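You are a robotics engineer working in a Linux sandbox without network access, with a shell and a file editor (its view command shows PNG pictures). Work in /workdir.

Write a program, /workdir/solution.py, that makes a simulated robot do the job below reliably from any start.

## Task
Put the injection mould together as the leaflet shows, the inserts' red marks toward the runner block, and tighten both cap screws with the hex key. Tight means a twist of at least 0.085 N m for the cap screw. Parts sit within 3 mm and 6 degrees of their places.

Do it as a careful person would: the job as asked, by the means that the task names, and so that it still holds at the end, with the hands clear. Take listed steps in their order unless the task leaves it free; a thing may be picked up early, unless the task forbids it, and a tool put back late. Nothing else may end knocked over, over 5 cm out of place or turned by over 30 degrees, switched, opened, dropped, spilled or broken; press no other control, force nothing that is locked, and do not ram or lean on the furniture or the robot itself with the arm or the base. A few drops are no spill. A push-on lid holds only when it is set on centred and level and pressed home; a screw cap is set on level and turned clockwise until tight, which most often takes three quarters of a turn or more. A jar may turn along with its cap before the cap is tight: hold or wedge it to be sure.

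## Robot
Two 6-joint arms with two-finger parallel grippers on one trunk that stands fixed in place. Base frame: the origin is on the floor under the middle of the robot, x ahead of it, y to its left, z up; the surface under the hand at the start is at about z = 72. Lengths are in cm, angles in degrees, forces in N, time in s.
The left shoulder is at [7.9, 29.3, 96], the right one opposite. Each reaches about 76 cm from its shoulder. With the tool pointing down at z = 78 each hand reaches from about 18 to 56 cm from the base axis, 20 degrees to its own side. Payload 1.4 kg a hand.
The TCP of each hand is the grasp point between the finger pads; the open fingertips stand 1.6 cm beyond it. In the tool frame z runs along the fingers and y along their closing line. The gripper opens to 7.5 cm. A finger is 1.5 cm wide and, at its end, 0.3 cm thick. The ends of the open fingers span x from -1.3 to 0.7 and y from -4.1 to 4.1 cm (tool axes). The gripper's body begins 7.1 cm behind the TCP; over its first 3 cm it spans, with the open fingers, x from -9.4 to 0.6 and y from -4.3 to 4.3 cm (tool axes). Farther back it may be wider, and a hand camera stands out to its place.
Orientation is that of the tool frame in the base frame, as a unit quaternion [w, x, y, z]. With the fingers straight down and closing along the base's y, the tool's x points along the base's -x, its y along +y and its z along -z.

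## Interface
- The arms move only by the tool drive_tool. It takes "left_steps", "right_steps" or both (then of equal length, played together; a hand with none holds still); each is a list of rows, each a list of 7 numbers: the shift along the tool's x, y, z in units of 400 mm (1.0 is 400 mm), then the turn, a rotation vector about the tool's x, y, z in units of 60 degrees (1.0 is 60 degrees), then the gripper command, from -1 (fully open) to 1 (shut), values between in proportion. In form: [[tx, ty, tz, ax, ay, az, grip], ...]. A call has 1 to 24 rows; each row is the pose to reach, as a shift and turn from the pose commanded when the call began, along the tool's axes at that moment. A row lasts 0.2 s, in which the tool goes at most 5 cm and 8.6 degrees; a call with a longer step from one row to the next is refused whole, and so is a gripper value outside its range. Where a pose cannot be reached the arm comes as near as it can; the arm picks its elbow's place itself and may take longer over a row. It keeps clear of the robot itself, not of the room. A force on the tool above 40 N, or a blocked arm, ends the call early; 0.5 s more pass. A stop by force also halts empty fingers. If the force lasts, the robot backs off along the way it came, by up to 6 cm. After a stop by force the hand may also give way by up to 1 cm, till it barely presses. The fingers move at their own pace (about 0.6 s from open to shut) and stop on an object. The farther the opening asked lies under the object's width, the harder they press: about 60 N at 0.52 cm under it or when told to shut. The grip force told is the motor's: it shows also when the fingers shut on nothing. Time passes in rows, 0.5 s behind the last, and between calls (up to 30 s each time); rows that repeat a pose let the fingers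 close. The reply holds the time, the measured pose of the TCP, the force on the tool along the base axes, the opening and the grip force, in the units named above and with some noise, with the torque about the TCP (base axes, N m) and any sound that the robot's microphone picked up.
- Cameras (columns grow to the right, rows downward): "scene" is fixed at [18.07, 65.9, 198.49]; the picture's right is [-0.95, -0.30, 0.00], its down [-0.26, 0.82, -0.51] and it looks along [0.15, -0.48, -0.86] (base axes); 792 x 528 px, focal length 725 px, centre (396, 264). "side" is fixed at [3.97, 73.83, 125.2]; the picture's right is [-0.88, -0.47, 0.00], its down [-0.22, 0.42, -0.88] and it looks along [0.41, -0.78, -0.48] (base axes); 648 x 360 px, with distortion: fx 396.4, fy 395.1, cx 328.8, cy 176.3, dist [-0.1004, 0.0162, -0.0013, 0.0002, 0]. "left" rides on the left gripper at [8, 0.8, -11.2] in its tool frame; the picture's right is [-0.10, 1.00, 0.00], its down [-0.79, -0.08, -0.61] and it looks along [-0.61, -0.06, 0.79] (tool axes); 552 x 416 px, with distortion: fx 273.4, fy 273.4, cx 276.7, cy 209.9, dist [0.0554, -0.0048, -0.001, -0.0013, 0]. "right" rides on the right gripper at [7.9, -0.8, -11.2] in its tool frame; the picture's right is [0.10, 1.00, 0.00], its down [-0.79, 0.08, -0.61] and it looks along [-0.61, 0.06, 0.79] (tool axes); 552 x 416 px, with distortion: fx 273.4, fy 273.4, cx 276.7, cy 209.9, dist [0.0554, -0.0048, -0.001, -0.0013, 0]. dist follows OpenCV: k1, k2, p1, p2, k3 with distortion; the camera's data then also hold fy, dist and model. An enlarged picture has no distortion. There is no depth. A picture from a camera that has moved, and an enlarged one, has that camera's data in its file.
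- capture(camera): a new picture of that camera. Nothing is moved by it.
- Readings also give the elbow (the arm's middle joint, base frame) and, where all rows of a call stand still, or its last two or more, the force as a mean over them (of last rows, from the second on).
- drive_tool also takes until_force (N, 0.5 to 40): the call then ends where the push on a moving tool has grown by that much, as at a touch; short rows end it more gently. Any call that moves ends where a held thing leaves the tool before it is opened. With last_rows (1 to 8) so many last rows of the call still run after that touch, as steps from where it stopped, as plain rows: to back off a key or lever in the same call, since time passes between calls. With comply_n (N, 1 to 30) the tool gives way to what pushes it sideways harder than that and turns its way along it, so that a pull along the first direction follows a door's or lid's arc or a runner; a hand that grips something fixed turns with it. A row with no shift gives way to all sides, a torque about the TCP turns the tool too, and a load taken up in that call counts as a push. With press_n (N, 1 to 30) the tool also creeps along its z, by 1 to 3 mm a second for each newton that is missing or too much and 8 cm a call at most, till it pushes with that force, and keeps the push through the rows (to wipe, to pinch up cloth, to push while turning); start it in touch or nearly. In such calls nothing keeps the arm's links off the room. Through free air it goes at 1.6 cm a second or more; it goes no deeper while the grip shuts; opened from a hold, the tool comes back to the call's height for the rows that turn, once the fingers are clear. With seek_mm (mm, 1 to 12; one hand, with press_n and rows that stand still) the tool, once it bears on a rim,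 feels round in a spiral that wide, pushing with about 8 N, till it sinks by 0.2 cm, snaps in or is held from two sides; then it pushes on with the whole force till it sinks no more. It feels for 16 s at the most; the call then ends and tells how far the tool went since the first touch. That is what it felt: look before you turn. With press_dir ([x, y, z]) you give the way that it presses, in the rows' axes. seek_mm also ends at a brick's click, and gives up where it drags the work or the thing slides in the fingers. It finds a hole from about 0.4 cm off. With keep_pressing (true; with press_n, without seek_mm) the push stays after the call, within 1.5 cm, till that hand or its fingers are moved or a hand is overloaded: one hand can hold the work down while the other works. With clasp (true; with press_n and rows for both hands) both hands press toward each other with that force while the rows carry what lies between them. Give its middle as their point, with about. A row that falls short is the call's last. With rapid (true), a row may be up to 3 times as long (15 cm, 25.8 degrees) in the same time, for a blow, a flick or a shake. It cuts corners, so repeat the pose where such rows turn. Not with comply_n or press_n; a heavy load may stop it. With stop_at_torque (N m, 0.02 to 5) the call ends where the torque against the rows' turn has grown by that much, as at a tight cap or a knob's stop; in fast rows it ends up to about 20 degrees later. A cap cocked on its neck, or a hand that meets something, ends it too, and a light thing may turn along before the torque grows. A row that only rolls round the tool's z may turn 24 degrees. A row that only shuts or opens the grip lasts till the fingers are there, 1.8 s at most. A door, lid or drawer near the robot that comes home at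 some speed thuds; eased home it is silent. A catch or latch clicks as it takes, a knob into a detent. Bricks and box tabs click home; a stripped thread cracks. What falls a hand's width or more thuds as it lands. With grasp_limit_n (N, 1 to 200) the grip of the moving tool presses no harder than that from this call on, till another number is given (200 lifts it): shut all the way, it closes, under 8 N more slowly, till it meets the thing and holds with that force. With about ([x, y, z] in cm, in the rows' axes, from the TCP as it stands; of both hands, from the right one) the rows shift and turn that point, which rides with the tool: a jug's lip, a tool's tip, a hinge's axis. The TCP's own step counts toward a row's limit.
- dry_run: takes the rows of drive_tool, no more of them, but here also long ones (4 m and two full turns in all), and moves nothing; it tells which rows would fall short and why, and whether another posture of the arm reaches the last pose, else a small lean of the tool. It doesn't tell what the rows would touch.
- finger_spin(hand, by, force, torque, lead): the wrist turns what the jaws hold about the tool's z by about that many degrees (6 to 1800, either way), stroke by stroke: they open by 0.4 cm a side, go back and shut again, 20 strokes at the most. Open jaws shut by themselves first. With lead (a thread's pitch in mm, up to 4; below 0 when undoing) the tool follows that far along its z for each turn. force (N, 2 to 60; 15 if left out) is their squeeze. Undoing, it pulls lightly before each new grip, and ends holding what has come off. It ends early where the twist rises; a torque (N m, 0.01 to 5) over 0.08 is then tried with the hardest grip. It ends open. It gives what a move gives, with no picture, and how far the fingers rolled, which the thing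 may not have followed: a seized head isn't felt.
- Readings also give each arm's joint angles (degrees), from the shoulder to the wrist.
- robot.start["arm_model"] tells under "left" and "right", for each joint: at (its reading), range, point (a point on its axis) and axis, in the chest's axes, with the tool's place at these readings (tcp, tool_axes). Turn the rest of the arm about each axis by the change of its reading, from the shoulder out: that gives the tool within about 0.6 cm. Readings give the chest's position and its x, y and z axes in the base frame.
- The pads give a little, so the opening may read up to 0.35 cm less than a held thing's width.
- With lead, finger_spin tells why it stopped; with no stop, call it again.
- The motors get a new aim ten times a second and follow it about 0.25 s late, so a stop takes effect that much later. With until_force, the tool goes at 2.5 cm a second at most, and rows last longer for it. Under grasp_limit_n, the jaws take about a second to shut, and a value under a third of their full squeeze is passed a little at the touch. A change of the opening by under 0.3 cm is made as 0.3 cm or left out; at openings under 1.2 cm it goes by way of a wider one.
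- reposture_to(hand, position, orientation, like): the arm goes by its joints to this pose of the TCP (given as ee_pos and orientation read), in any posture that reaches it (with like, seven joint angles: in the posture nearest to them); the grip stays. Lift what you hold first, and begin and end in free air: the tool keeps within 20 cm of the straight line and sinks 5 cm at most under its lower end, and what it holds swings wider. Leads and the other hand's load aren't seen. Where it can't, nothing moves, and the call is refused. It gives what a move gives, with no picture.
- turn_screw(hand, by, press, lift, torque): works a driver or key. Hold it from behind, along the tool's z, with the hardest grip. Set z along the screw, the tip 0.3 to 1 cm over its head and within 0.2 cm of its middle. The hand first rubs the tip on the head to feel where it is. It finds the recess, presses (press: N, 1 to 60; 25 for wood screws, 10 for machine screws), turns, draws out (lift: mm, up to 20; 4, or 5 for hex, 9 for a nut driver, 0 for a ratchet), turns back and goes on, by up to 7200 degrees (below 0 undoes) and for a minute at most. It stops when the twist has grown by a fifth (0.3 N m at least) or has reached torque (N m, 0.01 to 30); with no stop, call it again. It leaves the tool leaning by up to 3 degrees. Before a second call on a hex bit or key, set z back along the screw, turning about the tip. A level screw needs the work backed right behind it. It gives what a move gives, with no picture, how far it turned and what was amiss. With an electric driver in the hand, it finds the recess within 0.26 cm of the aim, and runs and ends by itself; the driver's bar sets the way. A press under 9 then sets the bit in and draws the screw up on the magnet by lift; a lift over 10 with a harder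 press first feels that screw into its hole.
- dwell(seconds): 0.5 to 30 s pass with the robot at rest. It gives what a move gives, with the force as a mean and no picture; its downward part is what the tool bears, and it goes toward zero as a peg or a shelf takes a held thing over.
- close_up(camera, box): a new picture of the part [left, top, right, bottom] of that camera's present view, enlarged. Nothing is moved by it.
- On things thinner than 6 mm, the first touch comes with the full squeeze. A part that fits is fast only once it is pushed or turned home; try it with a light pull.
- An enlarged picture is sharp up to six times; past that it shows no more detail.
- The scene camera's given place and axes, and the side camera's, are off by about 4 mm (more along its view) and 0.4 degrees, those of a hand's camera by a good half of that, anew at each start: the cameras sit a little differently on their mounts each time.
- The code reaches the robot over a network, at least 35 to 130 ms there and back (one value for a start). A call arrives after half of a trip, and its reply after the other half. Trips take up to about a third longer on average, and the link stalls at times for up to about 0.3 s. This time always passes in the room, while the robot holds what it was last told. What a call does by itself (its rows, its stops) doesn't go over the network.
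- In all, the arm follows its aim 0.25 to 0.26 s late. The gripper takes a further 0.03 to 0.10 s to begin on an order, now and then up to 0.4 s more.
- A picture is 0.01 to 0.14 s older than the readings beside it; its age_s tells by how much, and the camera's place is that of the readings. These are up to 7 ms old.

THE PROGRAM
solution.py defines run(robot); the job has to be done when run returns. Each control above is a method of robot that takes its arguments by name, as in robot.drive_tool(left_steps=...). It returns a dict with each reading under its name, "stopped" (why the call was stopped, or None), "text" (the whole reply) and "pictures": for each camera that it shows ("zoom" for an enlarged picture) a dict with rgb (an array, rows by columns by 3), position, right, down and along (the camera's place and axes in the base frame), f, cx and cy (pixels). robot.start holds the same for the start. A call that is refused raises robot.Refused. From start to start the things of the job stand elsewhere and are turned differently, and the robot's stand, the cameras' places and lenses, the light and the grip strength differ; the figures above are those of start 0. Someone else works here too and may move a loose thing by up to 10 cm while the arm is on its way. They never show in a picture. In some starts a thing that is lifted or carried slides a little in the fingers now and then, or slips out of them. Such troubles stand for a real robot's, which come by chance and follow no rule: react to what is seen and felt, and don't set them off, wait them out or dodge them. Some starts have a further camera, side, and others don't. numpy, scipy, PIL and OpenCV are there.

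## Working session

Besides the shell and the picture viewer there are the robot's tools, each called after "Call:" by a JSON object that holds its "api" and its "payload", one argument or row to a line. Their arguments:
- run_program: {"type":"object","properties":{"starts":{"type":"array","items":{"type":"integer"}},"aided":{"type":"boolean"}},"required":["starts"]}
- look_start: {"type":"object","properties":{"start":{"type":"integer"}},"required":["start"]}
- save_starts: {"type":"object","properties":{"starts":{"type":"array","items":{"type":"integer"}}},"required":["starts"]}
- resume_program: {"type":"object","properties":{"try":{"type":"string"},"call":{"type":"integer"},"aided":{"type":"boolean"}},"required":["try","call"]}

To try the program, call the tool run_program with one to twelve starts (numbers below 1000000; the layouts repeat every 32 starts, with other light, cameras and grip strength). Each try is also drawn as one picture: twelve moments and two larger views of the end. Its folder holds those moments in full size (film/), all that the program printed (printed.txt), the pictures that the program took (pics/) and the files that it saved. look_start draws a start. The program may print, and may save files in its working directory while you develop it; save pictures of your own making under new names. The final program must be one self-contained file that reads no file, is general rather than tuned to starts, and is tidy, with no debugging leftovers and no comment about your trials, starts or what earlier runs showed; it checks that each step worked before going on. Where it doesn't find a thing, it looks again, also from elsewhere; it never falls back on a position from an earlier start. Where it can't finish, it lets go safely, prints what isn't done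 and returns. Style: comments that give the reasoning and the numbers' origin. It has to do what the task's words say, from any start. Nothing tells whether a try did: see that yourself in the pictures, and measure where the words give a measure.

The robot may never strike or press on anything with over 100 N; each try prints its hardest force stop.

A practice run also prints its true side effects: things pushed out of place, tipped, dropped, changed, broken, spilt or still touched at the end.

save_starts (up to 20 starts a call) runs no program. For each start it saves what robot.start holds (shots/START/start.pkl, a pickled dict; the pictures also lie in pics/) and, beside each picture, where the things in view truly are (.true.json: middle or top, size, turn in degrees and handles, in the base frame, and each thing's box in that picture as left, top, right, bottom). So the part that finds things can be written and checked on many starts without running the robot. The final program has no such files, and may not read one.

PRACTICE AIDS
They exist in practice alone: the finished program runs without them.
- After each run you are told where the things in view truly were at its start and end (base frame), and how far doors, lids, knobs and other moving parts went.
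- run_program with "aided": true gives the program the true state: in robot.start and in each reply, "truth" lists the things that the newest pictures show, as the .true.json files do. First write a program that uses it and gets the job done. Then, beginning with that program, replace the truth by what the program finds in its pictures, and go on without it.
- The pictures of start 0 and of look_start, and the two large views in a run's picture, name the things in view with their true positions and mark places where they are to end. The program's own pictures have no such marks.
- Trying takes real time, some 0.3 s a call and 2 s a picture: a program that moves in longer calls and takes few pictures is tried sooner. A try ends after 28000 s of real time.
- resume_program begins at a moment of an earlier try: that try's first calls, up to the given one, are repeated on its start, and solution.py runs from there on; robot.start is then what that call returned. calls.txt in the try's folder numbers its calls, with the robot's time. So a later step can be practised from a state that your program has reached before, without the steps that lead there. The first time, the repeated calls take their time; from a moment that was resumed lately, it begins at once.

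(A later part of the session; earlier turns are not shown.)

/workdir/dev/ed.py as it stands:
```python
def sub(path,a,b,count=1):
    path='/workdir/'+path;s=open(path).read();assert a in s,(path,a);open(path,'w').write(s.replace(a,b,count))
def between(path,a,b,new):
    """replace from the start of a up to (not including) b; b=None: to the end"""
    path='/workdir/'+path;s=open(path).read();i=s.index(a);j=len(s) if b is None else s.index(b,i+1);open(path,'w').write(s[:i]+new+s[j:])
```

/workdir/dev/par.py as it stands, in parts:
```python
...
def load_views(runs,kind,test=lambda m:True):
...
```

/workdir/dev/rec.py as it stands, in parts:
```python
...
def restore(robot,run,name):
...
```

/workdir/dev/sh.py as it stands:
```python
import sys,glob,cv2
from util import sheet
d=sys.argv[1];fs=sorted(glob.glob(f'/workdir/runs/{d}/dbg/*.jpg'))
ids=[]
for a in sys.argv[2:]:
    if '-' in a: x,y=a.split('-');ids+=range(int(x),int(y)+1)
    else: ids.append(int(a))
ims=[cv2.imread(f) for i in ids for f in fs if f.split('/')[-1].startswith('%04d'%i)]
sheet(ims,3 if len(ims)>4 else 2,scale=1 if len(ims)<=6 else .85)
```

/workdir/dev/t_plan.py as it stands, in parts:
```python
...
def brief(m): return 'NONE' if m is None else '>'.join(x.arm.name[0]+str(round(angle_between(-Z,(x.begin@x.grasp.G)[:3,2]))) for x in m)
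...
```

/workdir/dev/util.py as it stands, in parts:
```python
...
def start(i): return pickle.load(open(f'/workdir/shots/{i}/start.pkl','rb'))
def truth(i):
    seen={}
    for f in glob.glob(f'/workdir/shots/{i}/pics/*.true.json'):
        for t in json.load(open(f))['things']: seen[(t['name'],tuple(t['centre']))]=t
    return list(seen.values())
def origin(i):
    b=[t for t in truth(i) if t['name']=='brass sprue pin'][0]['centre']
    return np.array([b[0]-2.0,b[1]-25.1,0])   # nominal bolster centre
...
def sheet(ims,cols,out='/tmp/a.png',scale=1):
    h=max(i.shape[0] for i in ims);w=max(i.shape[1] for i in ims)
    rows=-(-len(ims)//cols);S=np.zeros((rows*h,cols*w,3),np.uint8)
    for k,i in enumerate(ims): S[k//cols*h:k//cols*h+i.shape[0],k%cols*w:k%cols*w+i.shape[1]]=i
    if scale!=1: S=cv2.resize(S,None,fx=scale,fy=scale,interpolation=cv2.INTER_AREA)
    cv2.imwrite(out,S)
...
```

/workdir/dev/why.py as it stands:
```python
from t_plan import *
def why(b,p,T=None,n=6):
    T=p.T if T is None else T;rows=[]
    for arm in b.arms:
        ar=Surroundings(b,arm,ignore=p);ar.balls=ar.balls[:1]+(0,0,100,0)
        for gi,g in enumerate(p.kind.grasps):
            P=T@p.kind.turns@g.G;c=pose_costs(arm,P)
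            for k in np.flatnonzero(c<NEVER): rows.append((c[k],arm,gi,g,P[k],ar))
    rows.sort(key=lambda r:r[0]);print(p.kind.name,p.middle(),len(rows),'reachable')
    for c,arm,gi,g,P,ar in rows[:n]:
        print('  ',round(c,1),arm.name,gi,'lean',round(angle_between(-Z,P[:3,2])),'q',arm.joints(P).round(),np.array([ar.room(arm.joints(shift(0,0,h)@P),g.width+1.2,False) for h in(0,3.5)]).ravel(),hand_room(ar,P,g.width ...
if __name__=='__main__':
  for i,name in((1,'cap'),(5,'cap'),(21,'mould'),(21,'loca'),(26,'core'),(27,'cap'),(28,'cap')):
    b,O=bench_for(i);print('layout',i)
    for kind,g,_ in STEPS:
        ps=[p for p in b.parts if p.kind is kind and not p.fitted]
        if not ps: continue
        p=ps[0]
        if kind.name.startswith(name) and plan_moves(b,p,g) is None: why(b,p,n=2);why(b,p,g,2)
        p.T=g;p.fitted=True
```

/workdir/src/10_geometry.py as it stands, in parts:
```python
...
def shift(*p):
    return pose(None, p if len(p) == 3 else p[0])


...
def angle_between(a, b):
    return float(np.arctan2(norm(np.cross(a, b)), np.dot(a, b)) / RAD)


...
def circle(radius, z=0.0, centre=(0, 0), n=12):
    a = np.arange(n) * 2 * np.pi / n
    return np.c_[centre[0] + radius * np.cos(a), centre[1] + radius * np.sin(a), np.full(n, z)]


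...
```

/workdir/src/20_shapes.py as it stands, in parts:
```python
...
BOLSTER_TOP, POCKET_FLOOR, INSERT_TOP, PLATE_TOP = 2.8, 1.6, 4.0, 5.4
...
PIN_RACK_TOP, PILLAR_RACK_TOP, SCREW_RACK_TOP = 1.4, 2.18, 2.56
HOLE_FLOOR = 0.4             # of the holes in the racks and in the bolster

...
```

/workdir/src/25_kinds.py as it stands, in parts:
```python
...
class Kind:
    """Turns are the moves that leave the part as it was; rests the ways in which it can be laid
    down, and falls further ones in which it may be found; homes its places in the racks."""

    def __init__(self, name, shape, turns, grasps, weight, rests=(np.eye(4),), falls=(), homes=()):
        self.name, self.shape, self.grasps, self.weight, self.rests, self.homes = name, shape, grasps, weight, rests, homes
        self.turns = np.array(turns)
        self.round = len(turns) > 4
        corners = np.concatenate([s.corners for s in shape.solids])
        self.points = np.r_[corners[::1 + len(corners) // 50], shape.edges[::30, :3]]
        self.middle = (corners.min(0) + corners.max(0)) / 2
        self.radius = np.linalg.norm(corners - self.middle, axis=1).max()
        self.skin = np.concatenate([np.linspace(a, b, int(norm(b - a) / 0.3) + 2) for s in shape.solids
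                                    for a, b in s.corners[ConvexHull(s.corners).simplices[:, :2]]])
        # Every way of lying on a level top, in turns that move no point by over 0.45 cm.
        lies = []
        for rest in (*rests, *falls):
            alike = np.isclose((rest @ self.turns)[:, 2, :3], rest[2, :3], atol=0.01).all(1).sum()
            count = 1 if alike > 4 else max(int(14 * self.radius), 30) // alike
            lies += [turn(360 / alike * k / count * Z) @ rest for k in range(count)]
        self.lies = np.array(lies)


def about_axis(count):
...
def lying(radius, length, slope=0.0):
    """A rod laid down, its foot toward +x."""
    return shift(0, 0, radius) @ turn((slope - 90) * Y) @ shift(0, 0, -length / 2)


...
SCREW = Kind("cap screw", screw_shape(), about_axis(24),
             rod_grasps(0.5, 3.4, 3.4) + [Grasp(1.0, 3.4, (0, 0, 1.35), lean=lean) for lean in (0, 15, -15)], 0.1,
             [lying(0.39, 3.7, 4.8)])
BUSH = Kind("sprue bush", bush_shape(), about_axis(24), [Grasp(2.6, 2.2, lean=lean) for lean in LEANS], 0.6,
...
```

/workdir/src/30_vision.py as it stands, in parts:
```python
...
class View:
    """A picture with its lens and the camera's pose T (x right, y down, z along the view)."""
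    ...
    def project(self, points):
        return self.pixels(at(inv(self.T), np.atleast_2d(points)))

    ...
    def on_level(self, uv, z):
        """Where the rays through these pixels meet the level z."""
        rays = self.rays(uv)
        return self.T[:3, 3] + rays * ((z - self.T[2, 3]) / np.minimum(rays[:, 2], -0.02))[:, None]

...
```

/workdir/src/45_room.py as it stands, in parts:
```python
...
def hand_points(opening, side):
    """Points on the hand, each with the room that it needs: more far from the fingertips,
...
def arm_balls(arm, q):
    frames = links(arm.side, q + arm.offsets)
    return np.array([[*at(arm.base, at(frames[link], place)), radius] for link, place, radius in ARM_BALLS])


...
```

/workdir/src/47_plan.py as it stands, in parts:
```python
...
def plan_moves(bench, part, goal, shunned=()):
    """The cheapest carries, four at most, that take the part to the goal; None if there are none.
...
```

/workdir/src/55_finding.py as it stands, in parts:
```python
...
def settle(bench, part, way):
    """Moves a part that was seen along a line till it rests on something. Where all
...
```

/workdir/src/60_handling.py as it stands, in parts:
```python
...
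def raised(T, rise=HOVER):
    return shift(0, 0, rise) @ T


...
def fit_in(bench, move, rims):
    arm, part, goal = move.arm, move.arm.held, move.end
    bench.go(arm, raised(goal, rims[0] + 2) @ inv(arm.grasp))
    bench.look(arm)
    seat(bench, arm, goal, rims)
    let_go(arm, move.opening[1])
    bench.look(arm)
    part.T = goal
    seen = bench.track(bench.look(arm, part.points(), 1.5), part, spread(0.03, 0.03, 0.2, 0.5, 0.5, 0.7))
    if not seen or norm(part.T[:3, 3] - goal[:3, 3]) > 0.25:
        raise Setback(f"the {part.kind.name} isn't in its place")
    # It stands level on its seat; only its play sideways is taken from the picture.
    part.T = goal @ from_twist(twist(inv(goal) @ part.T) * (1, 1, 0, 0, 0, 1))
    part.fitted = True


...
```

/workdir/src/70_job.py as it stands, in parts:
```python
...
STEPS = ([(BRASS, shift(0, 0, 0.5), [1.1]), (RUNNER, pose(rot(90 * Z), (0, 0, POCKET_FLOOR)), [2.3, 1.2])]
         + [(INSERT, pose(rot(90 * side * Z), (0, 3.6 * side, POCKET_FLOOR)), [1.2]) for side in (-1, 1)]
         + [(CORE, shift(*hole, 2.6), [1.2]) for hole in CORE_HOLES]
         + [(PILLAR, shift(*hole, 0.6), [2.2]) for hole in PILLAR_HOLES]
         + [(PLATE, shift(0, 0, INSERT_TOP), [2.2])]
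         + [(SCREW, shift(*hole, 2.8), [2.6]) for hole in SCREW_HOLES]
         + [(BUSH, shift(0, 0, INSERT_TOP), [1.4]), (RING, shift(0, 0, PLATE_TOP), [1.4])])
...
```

Call:
{"api": "resume_program", "payload": {
  "try": "023_start0",
  "call": 1017,
  "aided": true
}}

```text
start 0: the program crashed; ended at 1284 s after 0 calls; force stops 0; side effects: none; picture: runs/024_start0/film.png
truly, at the start (base frame, cm): guide pillar middle [49.0, 24.5, 76.0], turned -90.0 degrees; guide pillar middle [49.0, 20.0, 76.0], turned -90.0 degrees; guide pillar middle [49.0, 15.5, 76.0], turned -90.0 degrees; guide pillar middle [49.0, 11.0, 76.0], turned -90.0 degrees; brass sprue pin middle [41.5, 10.6, 74.9], turned -90.0 degrees; runner block middle [53.2, 7.0, 74.0], turned -175.0 degrees; cavity insert middle [34.0, 34.3, 73.2], turned -102.0 degrees; cavity insert middle [54.4, 21.2, 74.0], turned -73.0 degrees; core pin middle [30.2, 8.7, 74.1], turned 115.0 degrees; core pin middle [54.7, 30.9, 73.3], turned -41.0 degrees; core pin middle [31.3, 25.0, 74.1], turned -170.0 degrees; core pin middle [22.0, 5.7, 73.3], turned 125.0 degrees; mould plate middle [52.6, -28.0, 73.5], turned 85.0 degrees; sprue bush middle [32.0, -45.0, 75.4], turned -90.0 degrees; locating ring middle [28.1, -63.5, 72.5], turned 159.0 degrees; cap screw middle [54.1, -47.0, 73.2], turned 37.0 degrees
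truly, at the end (base frame, cm): guide pillar middle [37.8, -5.5, 76.2], turned 149.0 degrees; guide pillar middle [37.8, -23.5, 76.2], turned -86.0 degrees; guide pillar middle [41.0, -5.5, 76.2], turned -31.0 degrees; guide pillar middle [41.0, -23.5, 76.2], turned -121.0 degrees; cavity insert middle [39.4, -18.1, 75.6], turned -90.0 degrees; core pin middle [40.2, -10.2, 76.7], turned -123.0 degrees; core pin middle [38.6, -18.8, 76.7], turned -162.0 degrees; mould plate middle [39.4, -14.6, 77.5], turned 90.0 degrees; sprue bush middle [32.0, -45.0, 75.4], turned -90.0 degrees; locating ring middle [28.1, -63.5, 72.5], turned 159.0 degrees; cap screw middle [54.1, -47.0, 73.2], turned 37.0 degrees; cap screw middle [39.4, -21.5, 77.3], turned 42.0 degrees; mould bolster middle [39.4, -14.5, 74.2], turned -90.0 degrees; mould board middle [40.0, -14.5, 73.7], turned -90.0 degrees; hex key middle [40.3, -43.5, 74.4], turned -90.0 degrees; leaflet middle [71.0, -11.2, 85.3], turned -92.0 degrees
Traceback (most recent call last):
  File "solution.py", line 8, in run
    if p.kind in (SCREW,RING) and not p.fitted: settle(b,p,Z);log(p.middle(),angle_between(Z,p.T[:3,2]))
                                                ~~~~~~^^^^^^^
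  File "/workdir/src/55_finding.py", line 163, in settle
    ups = np.concatenate([(rest @ kind.turns)[:, 2, :3] for rest in (*kind.rests, *kind.falls)])
                                                                                   ^^^^^^^^^^
AttributeError: 'Kind' object has no attribute 'falls'
```

```bash
cd /workdir && ./p - <<'E'
from ed import *
sub('src/25_kinds.py',"        self.lies = np.array(lies)\n","""        self.lies = np.array(lies)
        self.ups = np.concatenate([(rest @ self.turns)[:, 2, :3] for rest in (*rests, *falls)])
""")
sub('src/55_finding.py',"""        ups = np.concatenate([(rest @ kind.turns)[:, 2, :3] for rest in (*kind.rests, *kind.falls)])
        up = ups[(ups @ part.T[2, :3]).argmax()]""","""        up = kind.ups[(kind.ups @ part.T[2, :3]).argmax()]""")
sub('src/70_job.py',"shift(*hole, 2.8), [2.6])","shift(*hole, 2.65), [2.75])")
E
```

```text
(no output)
```

Call:
{"api": "resume_program", "payload": {
  "try": "023_start0",
  "call": 1017,
  "aided": true
}}

```text
start 0: the program ran to its end; ended at 1284 s after 0 calls; force stops 0; side effects: none; picture: runs/025_start0/film.png
truly, at the start (base frame, cm): guide pillar middle [49.0, 24.5, 76.0], turned -90.0 degrees; guide pillar middle [49.0, 20.0, 76.0], turned -90.0 degrees; guide pillar middle [49.0, 15.5, 76.0], turned -90.0 degrees; guide pillar middle [49.0, 11.0, 76.0], turned -90.0 degrees; brass sprue pin middle [41.5, 10.6, 74.9], turned -90.0 degrees; runner block middle [53.2, 7.0, 74.0], turned -175.0 degrees; cavity insert middle [34.0, 34.3, 73.2], turned -102.0 degrees; cavity insert middle [54.4, 21.2, 74.0], turned -73.0 degrees; core pin middle [30.2, 8.7, 74.1], turned 115.0 degrees; core pin middle [54.7, 30.9, 73.3], turned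 -41.0 degrees; core pin middle [31.3, 25.0, 74.1], turned -170.0 degrees; core pin middle [22.0, 5.7, 73.3], turned 125.0 degrees; mould plate middle [52.6, -28.0, 73.5], turned 85.0 degrees; sprue bush middle [32.0, -45.0, 75.4], turned -90.0 degrees; locating ring middle [28.1, -63.5, 72.5], turned 159.0 degrees; cap screw middle [54.1, -47.0, 73.2], turned 37.0 degrees
truly, at the end (base frame, cm): guide pillar middle [37.8, -5.5, 76.2], turned 149.0 degrees; guide pillar middle [37.8, -23.5, 76.2], turned -86.0 degrees; guide pillar middle [41.0, -5.5, 76.2], turned -31.0 degrees; guide pillar middle [41.0, -23.5, 76.2], turned -121.0 degrees; cavity insert middle [39.4, -18.1, 75.6], turned -90.0 degrees; core pin middle [40.2, -10.2, 76.7], turned -123.0 degrees; core pin middle [38.6, -18.8, 76.7], turned -162.0 degrees; mould plate middle [39.4, -14.6, 77.5], turned 90.0 degrees; sprue bush middle [32.0, -45.0, 75.4], turned -90.0 degrees; locating ring middle [28.1, -63.5, 72.5], turned 159.0 degrees; cap screw middle [54.1, -47.0, 73.2], turned 37.0 degrees; cap screw middle [39.4, -21.5, 77.3], turned 42.0 degrees; mould bolster middle [39.4, -14.5, 74.2], turned -90.0 degrees; mould board middle [40.0, -14.5, 73.7], turned -90.0 degrees; hex key middle [40.3, -43.5, 74.4], turned -90.0 degrees; leaflet middle [71.0, -11.2, 85.3], turned -92.0 degrees
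 SETBACK the cap screw is out of reach []
```

```bash
cd /workdir && cat runs/025_start0/log.txt; sed -i 's/ar=Surroundings(b,arm,ignore=p);ar.balls=ar.balls\[:1\]+(0,0,100,0)/ar=Surroundings(b,arm,ignore=p,alone=True)/' dev/why.py; cat > /tmp/t.py <<'E'
from rec import *
from why import why
class R: start=start(0);Refused=Exception
b=restore(R(),'023_start0','13')
p=[p for p in b.parts if p.kind is SCREW and not p.fitted][0];print(p.T);settle(b,p,Z);print(p.T)
why(b,p,n=5);why(b,p,STEPS[14][1],5)
for g in SCREW.grasps[:7]:
    T=lying(.39,3.7,4.8)@g.G;h=hand_points(2.8,1);z=at(T,h[:,:3])[:,2]-h[:,3];print(round(angle_between(-Z,T[:3,2])),z.min(),h[z.argmin()])
E
./p /tmp/t.py
```

```text
[ 14.51 -32.53   0.4 ] 85.19999999993789
[-11.47 -48.81  -0.25] 4.8311342237448416e-11
STEP 14 cap screw
[[  0.09   0.6   -0.79  16.01]
 [ -0.07   0.8    0.6  -33.66]
 [  0.99  -0.     0.12   0.16]
 [  0.     0.     0.     1.  ]]
[[  0.07   0.6   -0.79  16.02]
 [ -0.05   0.8    0.6  -33.67]
 [  1.    -0.     0.08   0.24]
 [  0.     0.     0.     1.  ]]
cap screw [ 14.51 -32.53   0.4 ] 13 reachable
   0.1 right 3 lean 13 q [-18.  59.  70.  37.  -6. -13.] [0.1  4.65 3.6  6.13] (0.0, 2.8)
   0.8 right 2 lean 30 q [-16.  47.  97.   6. -12. -14.] [0.08 4.27 3.58 6.03] (0.0, 2.8)
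   1.1 right 1 lean 37 q [-15.  45. 106.  -7. -15. -13.] [0.08 2.51 3.58 5.55] (0.0, 2.8)
   1.5 right 3 lean 20 q [-24.  56.  79.  28.   9. -13.] [-0.25  4.4   3.25  5.71] (1000.0, None)
   1.5 right 3 lean 20 q [-13.  66.  58.  48. -20. -15.] [-0.25  2.61  3.25  4.08] (1000.0, None)
cap screw [ 14.51 -32.53   0.4 ] 124 reachable
   0.0 right 14 lean 0 q [35. 47. 80. 52. -2. -0.] [5.74 0.34 9.24 3.1 ] (np.float64(1.787408715835837), 2.2)
   0.0 right 14 lean 0 q [37. 47. 80. 52. -2. 13.] [5.74 0.34 9.24 3.1 ] (np.float64(1.787408715835837), 2.2)
   0.0 right 14 lean 0 q [ 34.  46.  81.  51.  -2. -14.] [5.74 0.32 9.24 3.1 ] (np.float64(1.9505741372102356), 2.2)
   0.0 right 14 lean 0 q [38. 46. 81. 51. -2. 27.] [5.74 0.23 9.24 3.1 ] (np.float64(2.641994957798954), 2.2)
   0.0 right 14 lean 0 q [ 32.  45.  83.  50.  -2. -27.] [5.74 0.18 9.24 3.1 ] (np.float64(2.715075133734878), 1.7)
45 0.04899248795600736 [ 0.6  -1.7   1.6   0.07]
37 0.05498004626267755 [ 0.6  -1.7   1.6   0.07]
30 0.06034878641495861 [ 0.6  -1.7   1.6   0.07]
13 0.0758181026676939 [ 0.6  -1.7   1.6   0.07]
5 0.0083844112124523 [-0.5  -1.7   1.6   0.07]
23 0.029028700008181293 [-0.5  -1.7   1.6   0.07]
40 -0.9082749571652529 [-9.4  -2.4  -5.1   0.47]
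```

```bash
cd /workdir && ./p - <<'E'
from ed import *
sub('src/70_job.py',"shift(*hole, 2.65), [2.75])","shift(*hole, SCREW_START + SCREW.drop), [PLATE_TOP - SCREW_START - SCREW.drop])")
sub('src/20_shapes.py',"HOLE_FLOOR = 0.4 ","SCREW_START, SCREW_HOME = 2.65, 2.3     # the height of a screw's tip on the thread's beginning, and run down\nHOLE_FLOOR = 0.4 ")
sub('src/25_kinds.py','''homes its places in the racks."""

    def __init__(self, name, shape, turns, grasps, weight, rests=(np.eye(4),), falls=(), homes=()):''','''homes its places in the racks. Drop is
    how far over its seat it is let go, where the fingers can't follow it all the way."""

    def __init__(self, name, shape, turns, grasps, weight, rests=(np.eye(4),), falls=(), homes=(), drop=0.0):''')
sub('src/25_kinds.py',"self.turns = np.array(turns)","self.turns, self.drop = np.array(turns), drop")
sub('src/25_kinds.py',"[lying(0.39, 3.7, 4.8)])","[lying(0.39, 3.7, 4.8)], drop=0.6)")
sub('src/60_handling.py',"""    part.T = goal
    seen""","""    part.T = goal = raised(goal, -part.kind.drop)
    seen""")
E
cat > /tmp/t.py <<'E'
from rec import *
from t_plan import brief
class R: start=start(0);Refused=Exception
b=restore(R(),'023_start0','13')
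p=[p for p in b.parts if p.kind is SCREW and not p.fitted][0];settle(b,p,Z)
m=plan_moves(b,p,STEPS[14][1]);print(brief(m),[SCREW.grasps.index(x.grasp) for x in m],m[0].opening)
E
./p /tmp/t.py
```

```text
r45 [0] (2.8, 2.2)
```

Call:
{"api": "resume_program", "payload": {
  "try": "023_start0",
  "call": 1017,
  "aided": true
}}

```text
start 0: the program ran to its end; ended at 1494 s after 189 calls; force stops 0; side effects: none; picture: runs/026_start0/film.png
truly, at the start (base frame, cm): guide pillar middle [49.0, 24.5, 76.0], turned -90.0 degrees; guide pillar middle [49.0, 20.0, 76.0], turned -90.0 degrees; guide pillar middle [49.0, 15.5, 76.0], turned -90.0 degrees; guide pillar middle [49.0, 11.0, 76.0], turned -90.0 degrees; brass sprue pin middle [41.5, 10.6, 74.9], turned -90.0 degrees; runner block middle [53.2, 7.0, 74.0], turned -175.0 degrees; cavity insert middle [34.0, 34.3, 73.2], turned -102.0 degrees; cavity insert middle [54.4, 21.2, 74.0], turned -73.0 degrees; core pin middle [30.2, 8.7, 74.1], turned 115.0 degrees; core pin middle [54.7, 30.9, 73.3], turned -41.0 degrees; core pin middle [31.3, 25.0, 74.1], turned -170.0 degrees; core pin middle [22.0, 5.7, 73.3], turned 125.0 degrees; mould plate middle [52.6, -28.0, 73.5], turned 85.0 degrees; sprue bush middle [32.0, -45.0, 75.4], turned -90.0 degrees; locating ring middle [28.1, -63.5, 72.5], turned 159.0 degrees; cap screw middle [54.1, -47.0, 73.2], turned 37.0 degrees
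truly, at the end (base frame, cm): guide pillar middle [37.8, -5.5, 76.2], turned 151.0 degrees; guide pillar middle [37.8, -23.5, 76.2], turned -86.0 degrees; guide pillar middle [41.0, -5.5, 76.2], turned -30.0 degrees; guide pillar middle [41.0, -23.5, 76.2], turned -122.0 degrees; mould plate middle [39.4, -14.6, 77.5], turned 90.0 degrees; sprue bush middle [39.3, -14.6, 78.2], turned 18.0 degrees; locating ring middle [27.4, -63.8, 72.5], turned 157.0 degrees; hex key middle [40.3, -43.5, 74.4], turned -90.0 degrees
 cap  1370 spru 46 SETBACK the right arm was stopped: stopped in row 7 (right hand): the arm was blocked; the commanded pose is now the measured one ['the right arm was stopped: stopped in row 11 (right hand): the arm was blocked (forearm on something outside); the commanded pose is now the measured one', 'the right arm was stopped: stopped in row 13 (right hand): the arm was blocked; the commanded pose is now the measured one', 'the locating ring has slipped out of the fingers', 'the right arm was stopped: stopped in row 13 (right hand): the arm was blocked (forearm on something outside); the commanded pose is now the measured one', 'the right arm was stopped: stopped in row 17 (right hand): the arm was blocked; the commanded pose is now the measured one']
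```

```bash
cd /workdir && grep -n "^>\|^<\|PRINT\|STEP\|CHECK\|STOP" runs/026_start0/log.txt | grep -v "watch" | cut -c1-150 | head -70; awk '/STEP 16/{f=1} f' runs/026_start0/log.txt | head -30 | cut -c1-170
```

```text
3:STEP 14 cap screw
4:> take cap screw
18:> fit_in
25:> line_up
116:< line_up [-0.28  7.23  5.66] [ 0.3  -0.11] -45.4 [3.1, 0.3, 0.8] t 1332.1
117:> try_rim
118:< try_rim [-0.65  7.46  5.49] [1.37 1.21] -46.1 [2.5, -1.3, 7.2] t 1339.3
123:> line_up
124:> back_off
125:< back_off [-0.27  7.38  6.39] [1.38 0.35] -46.3 [4.2, 1.0, -2.3] t 1340.9
141:> back_off
142:< back_off [-0.11  6.92  6.01] [ 0.26 -0.28] -45.1 [5.1, 0.8, -2.1] t 1346.4
182:< line_up [0.12 6.9  5.66] [ 0.25 -1.31] -45.0 [4.8, 0.8, -0.9] t 1354.8
183:> try_rim
184:< try_rim [-0.22  6.77  4.16] [ 0.06 -0.92] -45.0 [1.6, 0.2, 1.7] t 1362.0
189:> press_down
190:< press_down [0.05 7.13 3.07] [ 0.75 -0.01] -45.3 [-4.9, -0.9, 2.9] t 1365.8
195:> let_go
200:CHECKPOINT 14 call 1109
201:STEP 15 sprue bush
202:> take sprue bush
220:> fit_in
227:> line_up
238:< line_up [0.28 0.1  5.94] [ 0.12 -0.48] 15.1 [2.9, 0.9, -1.4] t 1401.4
239:> try_rim
240:< try_rim [-0.14 -0.15  4.27] [-0.4   0.61] 15.1 [0.9, 1.1, 1.5] t 1408.6
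245:> press_down
246:< press_down [-0.05 -0.01  3.89] [-0.01 -0.16] 15.2 [3.0, 1.1, 7.5] t 1411.8
251:> let_go
256:CHECKPOINT 15 call 1147
257:STEP 16 locating ring
258:> take locating ring
264:    STOP drive_tool stopped in row 11 (right hand): the arm was blocked (forearm on something outside); the commanded pose is now the measured one
266:PRINT the right arm was stopped: stopped in row 11 (right hand): the arm was blocked (forearm on something outside); the commanded pose is now the
267:> recover locating ring
272:> search
273:> second_look locating ring
300:> take locating ring
301:    STOP drive_tool stopped in row 13 (right hand): the arm was blocked; the commanded pose is now the measured one
303:PRINT the right arm was stopped: stopped in row 13 (right hand): the arm was blocked; the commanded pose is now the measured one
304:> recover locating ring
309:> search
310:> second_look locating ring
337:> take locating ring
345:    STOP drive_tool stopped in row 7 (right hand): the held thing left the tool; the commanded pose is now the measured one
346:PRINT the locating ring has slipped out of the fingers
347:> recover locating ring
352:> search
353:> second_look locating ring
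380:> take locating ring
381:    STOP drive_tool stopped in row 13 (right hand): the arm was blocked (forearm on something outside); the commanded pose is now the measured one
383:PRINT the right arm was stopped: stopped in row 13 (right hand): the arm was blocked (forearm on something outside); the commanded pose is now the
384:> recover locating ring
389:> search
390:> second_look locating ring
417:> take locating ring
418:    STOP drive_tool stopped in row 17 (right hand): the arm was blocked; the commanded pose is now the measured one
420:PRINT the right arm was stopped: stopped in row 17 (right hand): the arm was blocked; the commanded pose is now the measured one
421:> recover locating ring
426:> search
427:> second_look locating ring
428:    STOP drive_tool stopped in row 7 (right hand): the arm was blocked; the commanded pose is now the measured one
STEP 16 locating ring
> take locating ring
    follow 29 [-82.53  11.93  -5.23  -6.27  -0.93   5.18] err [ 2.65 -3.02 -0.58  0.66 -0.56  0.52] tip [1.89 0.06 2.2 ]
  look #61 right t=1425.5 ok=True 90/94 [ 0.16  0.14  0.   -0.05  0.12 -0.25]
  track #62 locating ring True 0.88/266 [ 0.28 -0.27 -0.09 -0.14 -0.   -0.81]
    follow 9 [-3.27  6.32  0.12 -3.61  0.35 -0.96] err [ 3.18 -5.88 -0.02  2.69  0.05  0.26] tip [2.25 0.53 4.05]
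  track #63 locating ring True 0.97/147 [ 0.07 -0.12 -0.24 -0.19  0.22 -0.09]
    STOP drive_tool stopped in row 11 (right hand): the arm was blocked (forearm on something outside); the commanded pose is now the measured one
    follow 9 [-3.86  6.85 -0.65 -2.76 -0.1   0.32] err [ 4.2  -6.82  0.44  3.39  0.31  0.37] tip [2.73 1.17 4.58]
PRINT the right arm was stopped: stopped in row 11 (right hand): the arm was blocked (forearm on something outside); the commanded pose is now the measured one
> recover locating ring
  look #64 right t=1433.1 ok=True 60/98 [ 0.13  0.08  0.04 -0.05  0.05  0.8 ]
  track #65 locating ring True 0.90/257 [ 0.06  0.07  0.08 -0.19 -0.03  0.12]
  track #66 locating ring True 0.89/259 [-0.01  0.02  0.06 -0.36 -0.06 -0.01]
    certainty locating ring 0.89 match 0.89 [-11.39 -48.85  -0.19]
> search
> second_look locating ring
    follow 14 [-22.06 -26.03  29.96 -11.18  34.71  77.81] err [-0.07 -0.13  0.28 -0.31 -0.13 -0.41] tip [-0.08  0.03 -0.04]
  look #67 right t=1437.3 ok=True 266/278 [-0.06 -0.08  0.09 -0.25 -0.14 -0.34]
  track #68 locating ring True 0.89/257 [-0.01  0.02  0.03  0.27  0.07 -0.  ]
    certainty locating ring 0.89 match 0.89 [-11.39 -48.86  -0.22]
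  track #69 locating ring True 0.90/234 [ 0.07 -0.09 -0.03  0.79  0.3  -0.  ]
    certainty locating ring 0.90 match 0.90 [-11.31 -48.98  -0.28]
  track #70 locating ring True 0.92/254 [ 0.   -0.01 -0.02 -0.03 -0.   -0.  ]
    certainty locating ring 0.92 match 0.92 [-11.4  -48.84  -0.15]
  track #71 locating ring True 0.89/236 [ 0.04 -0.15 -0.12  0.01  0.14 -0.  ]
    certainty locating ring 0.89 match 0.89 [-11.35 -48.98  -0.25]
  track #72 locating ring True 0.92/254 [ 0.   -0.01 -0.02 -0.03 -0.   -0.  ]
    certainty locating ring 0.92 match 0.92 [-11.4  -48.84  -0.15]
  track #73 locating ring True 0.89/236 [ 0.04 -0.15 -0.12  0.01  0.14 -0.  ]
```

View /workdir/runs/026_start0/film.png

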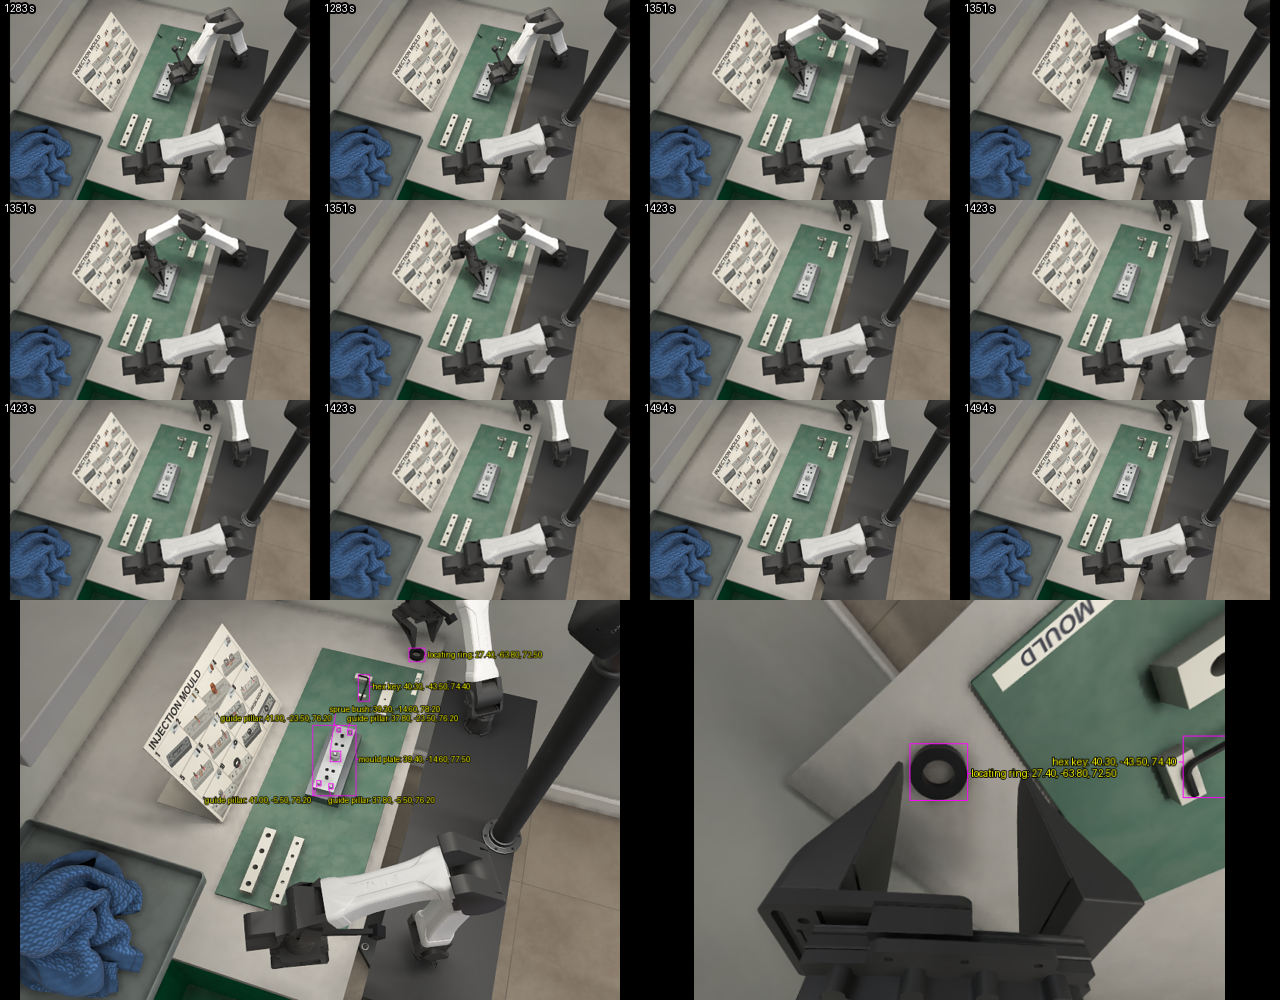

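```bash
cd /workdir && cat > /tmp/t.py <<'E'
from rec import *
class R: start=start(0);Refused=Exception
b=restore(R(),'026_start0','15');a=b.arms[1]
for m in pickle.load(open('runs/026_start0/moves.pkl','rb')):
    err=m[4]-m[3][-1]
    if np.abs(err).max()>2:
        B=arm_balls(a,m[4]);k=(B[:,1]-B[:,3]).argmin();print(m[4].round(),err.round(1),k,B[k],B[k,1]-B[k,3]);
print(B)
E
./p /tmp/t.py; ./p dev/sh.py 026_start0 61 64 67; ./p - <<'E'
from util import *
a=cv2.imread('/tmp/a.png');s=cv2.imread('/workdir/shots/0/pics/000_side.png');t=cv2.imread('/workdir/shots/27/pics/000_scene.png')
a[416:416+360,552:552+552]=s[:,:552];cv2.imwrite('/tmp/a.png',a)
E
```

```text
[-54.  45.  85.  46.  -3.   1.] [ 2.7 -3.  -0.6  0.7 -0.6  0.5] 7 [ -4.15 -56.59  23.86   3.8 ] -60.39073126347636
[-55.  45.  86.  45.  -3.   0.] [ 3.2 -5.9 -0.   2.7  0.1  0.3] 7 [ -4.16 -56.7   23.55   3.8 ] -60.502576356128436
[-54.  45.  85.  45.  -2.   1.] [ 4.2 -6.8  0.4  3.4  0.3  0.4] 7 [ -3.93 -56.53  23.56   3.8 ] -60.326090443164425
[-57.  39.  84.  62.   6.  42.] [ -5.6 -22.3  20.5  -5.8  15.2  13.7] 7 [ -6.74 -56.24  27.41   3.8 ] -60.03969437261578
[-58.  37.  89.  53.   3.  43.] [  0.2 -11.    3.6   8.    5.9  45.4] 7 [ -7.98 -56.28  27.66   3.8 ] -60.08134636374239
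[-51.  51.  73.  62. -12.  -0.] [  1.7 -10.8  11.   -5.7  -4.6 -25.5] 7 [ -1.12 -56.21  22.66   3.8 ] -60.013321917877114
[-56.  43.  85.  57.  -1.  18.] [ 21.4  23.6 -29.2  21.5 -33.6 -62.3] 7 [ -6.3  -56.27  24.     3.8 ] -60.07048210512368
[[-24.53 -28.72  37.15   4.5 ]
 [-21.77 -32.93  42.57   4.5 ]
 [-17.99 -38.66  44.79   3.8 ]
 [-15.83 -41.93  41.69   3.8 ]
 [-13.66 -45.2   38.59   3.8 ]
 [-11.5  -48.46  35.48   3.8 ]
 [ -9.11 -52.06  32.07   4.2 ]
 [ -6.3  -56.27  24.     3.8 ]
 [ -9.58 -51.3   24.72   3.5 ]
 [ -9.79 -50.86  20.75   3.3 ]]
```

View /tmp/a.png

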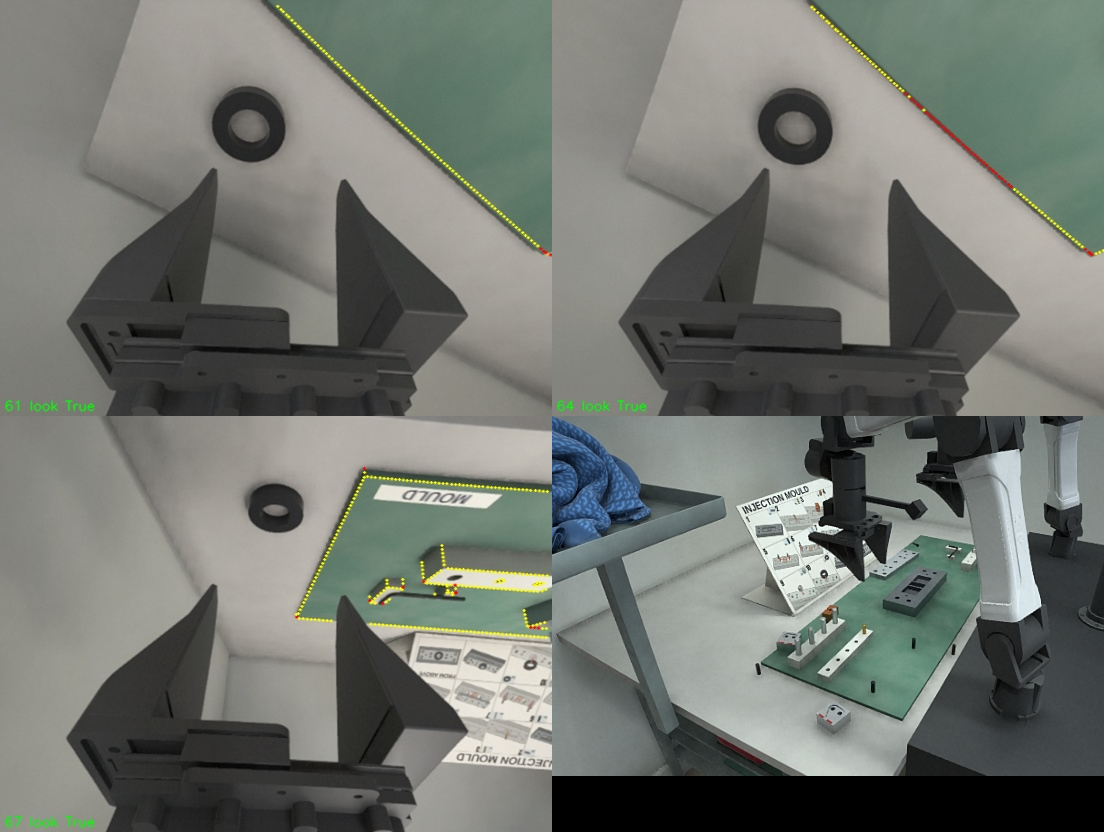

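```bash
cd /workdir && cat > /tmp/t.py <<'E'
from par import *
vs={v.meta['n']:v for v in load_views(['026_start0'],None)}
print(vs[61].on_level([[85,172],[180,228],[300,295],[120,60],[500,385]],TABLE))
print(vs[67].on_level([[100,2],[160,105],[230,238],[330,248],[300,12]],TABLE))
ims=[]
for i in (0,1,7,9,21,27):
    s=start(i);v=View(s['pictures']['scene']);O=origin(i)+[0,0,72.8];im=v.rgb[:,:,::-1].copy()
    for y,c in((-58,(0,0,255)),(-60,(0,255,0))):
        for x in range(-19,45,4): cv2.circle(im,tuple(v.project(O+[x,y,TABLE])[0].round().astype(int)),1,c,-1)
    for y in range(-58,60,4): cv2.circle(im,tuple(v.project(O+[-19.5,y,TABLE])[0].round().astype(int)),1,(255,0,0),-1)
    u,w=v.project(O+[8,-55,0])[0].astype(int);u=np.clip(u-170,0,792-340);w=np.clip(w-90,0,528-200)
    ims.append(cv2.resize(im[w:w+200,u:u+340],None,fx=1.6,fy=1.6,interpolation=cv2.INTER_CUBIC))
sheet(ims,3)
ys=[(round(t['centre'][1]-origin(i)[1],1),t['name'][:5],i) for i in range(32) for t in truth(i) if t['name'] in('cap screw','locating ring','mould plate')];print(sorted(ys)[:12])
E
./p /tmp/t.py
```

```text
[[-19.37 -60.17  -0.8 ]
 [-11.16 -61.42  -0.8 ]
 [  4.65 -63.06  -0.8 ]
 [-19.6  -50.66  -0.8 ]
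 [ 48.2  -62.31  -0.8 ]]
[[-17.03 -60.48  -0.8 ]
 [ -7.26 -60.09  -0.8 ]
 [ 66.21 -59.4   -0.8 ]
 [ 72.8  -21.36  -0.8 ]
 [-18.21 -47.98  -0.8 ]]
[(np.float64(-50.3), 'locat', 1), (np.float64(-49.0), 'locat', 0), (np.float64(-48.8), 'locat', 27), (np.float64(-47.9), 'cap s', 22), (np.float64(-45.4), 'mould', 4), (np.float64(-45.1), 'cap s', 6), (np.float64(-44.7), 'mould', 19), (np.float64(-44.1), 'cap s', 30), (np.float64(-42.9), 'locat', 24), (np.float64(-42.2), 'cap s', 15), (np.float64(-41.8), 'mould', 9), (np.float64(-40.9), 'locat', 3)]
```

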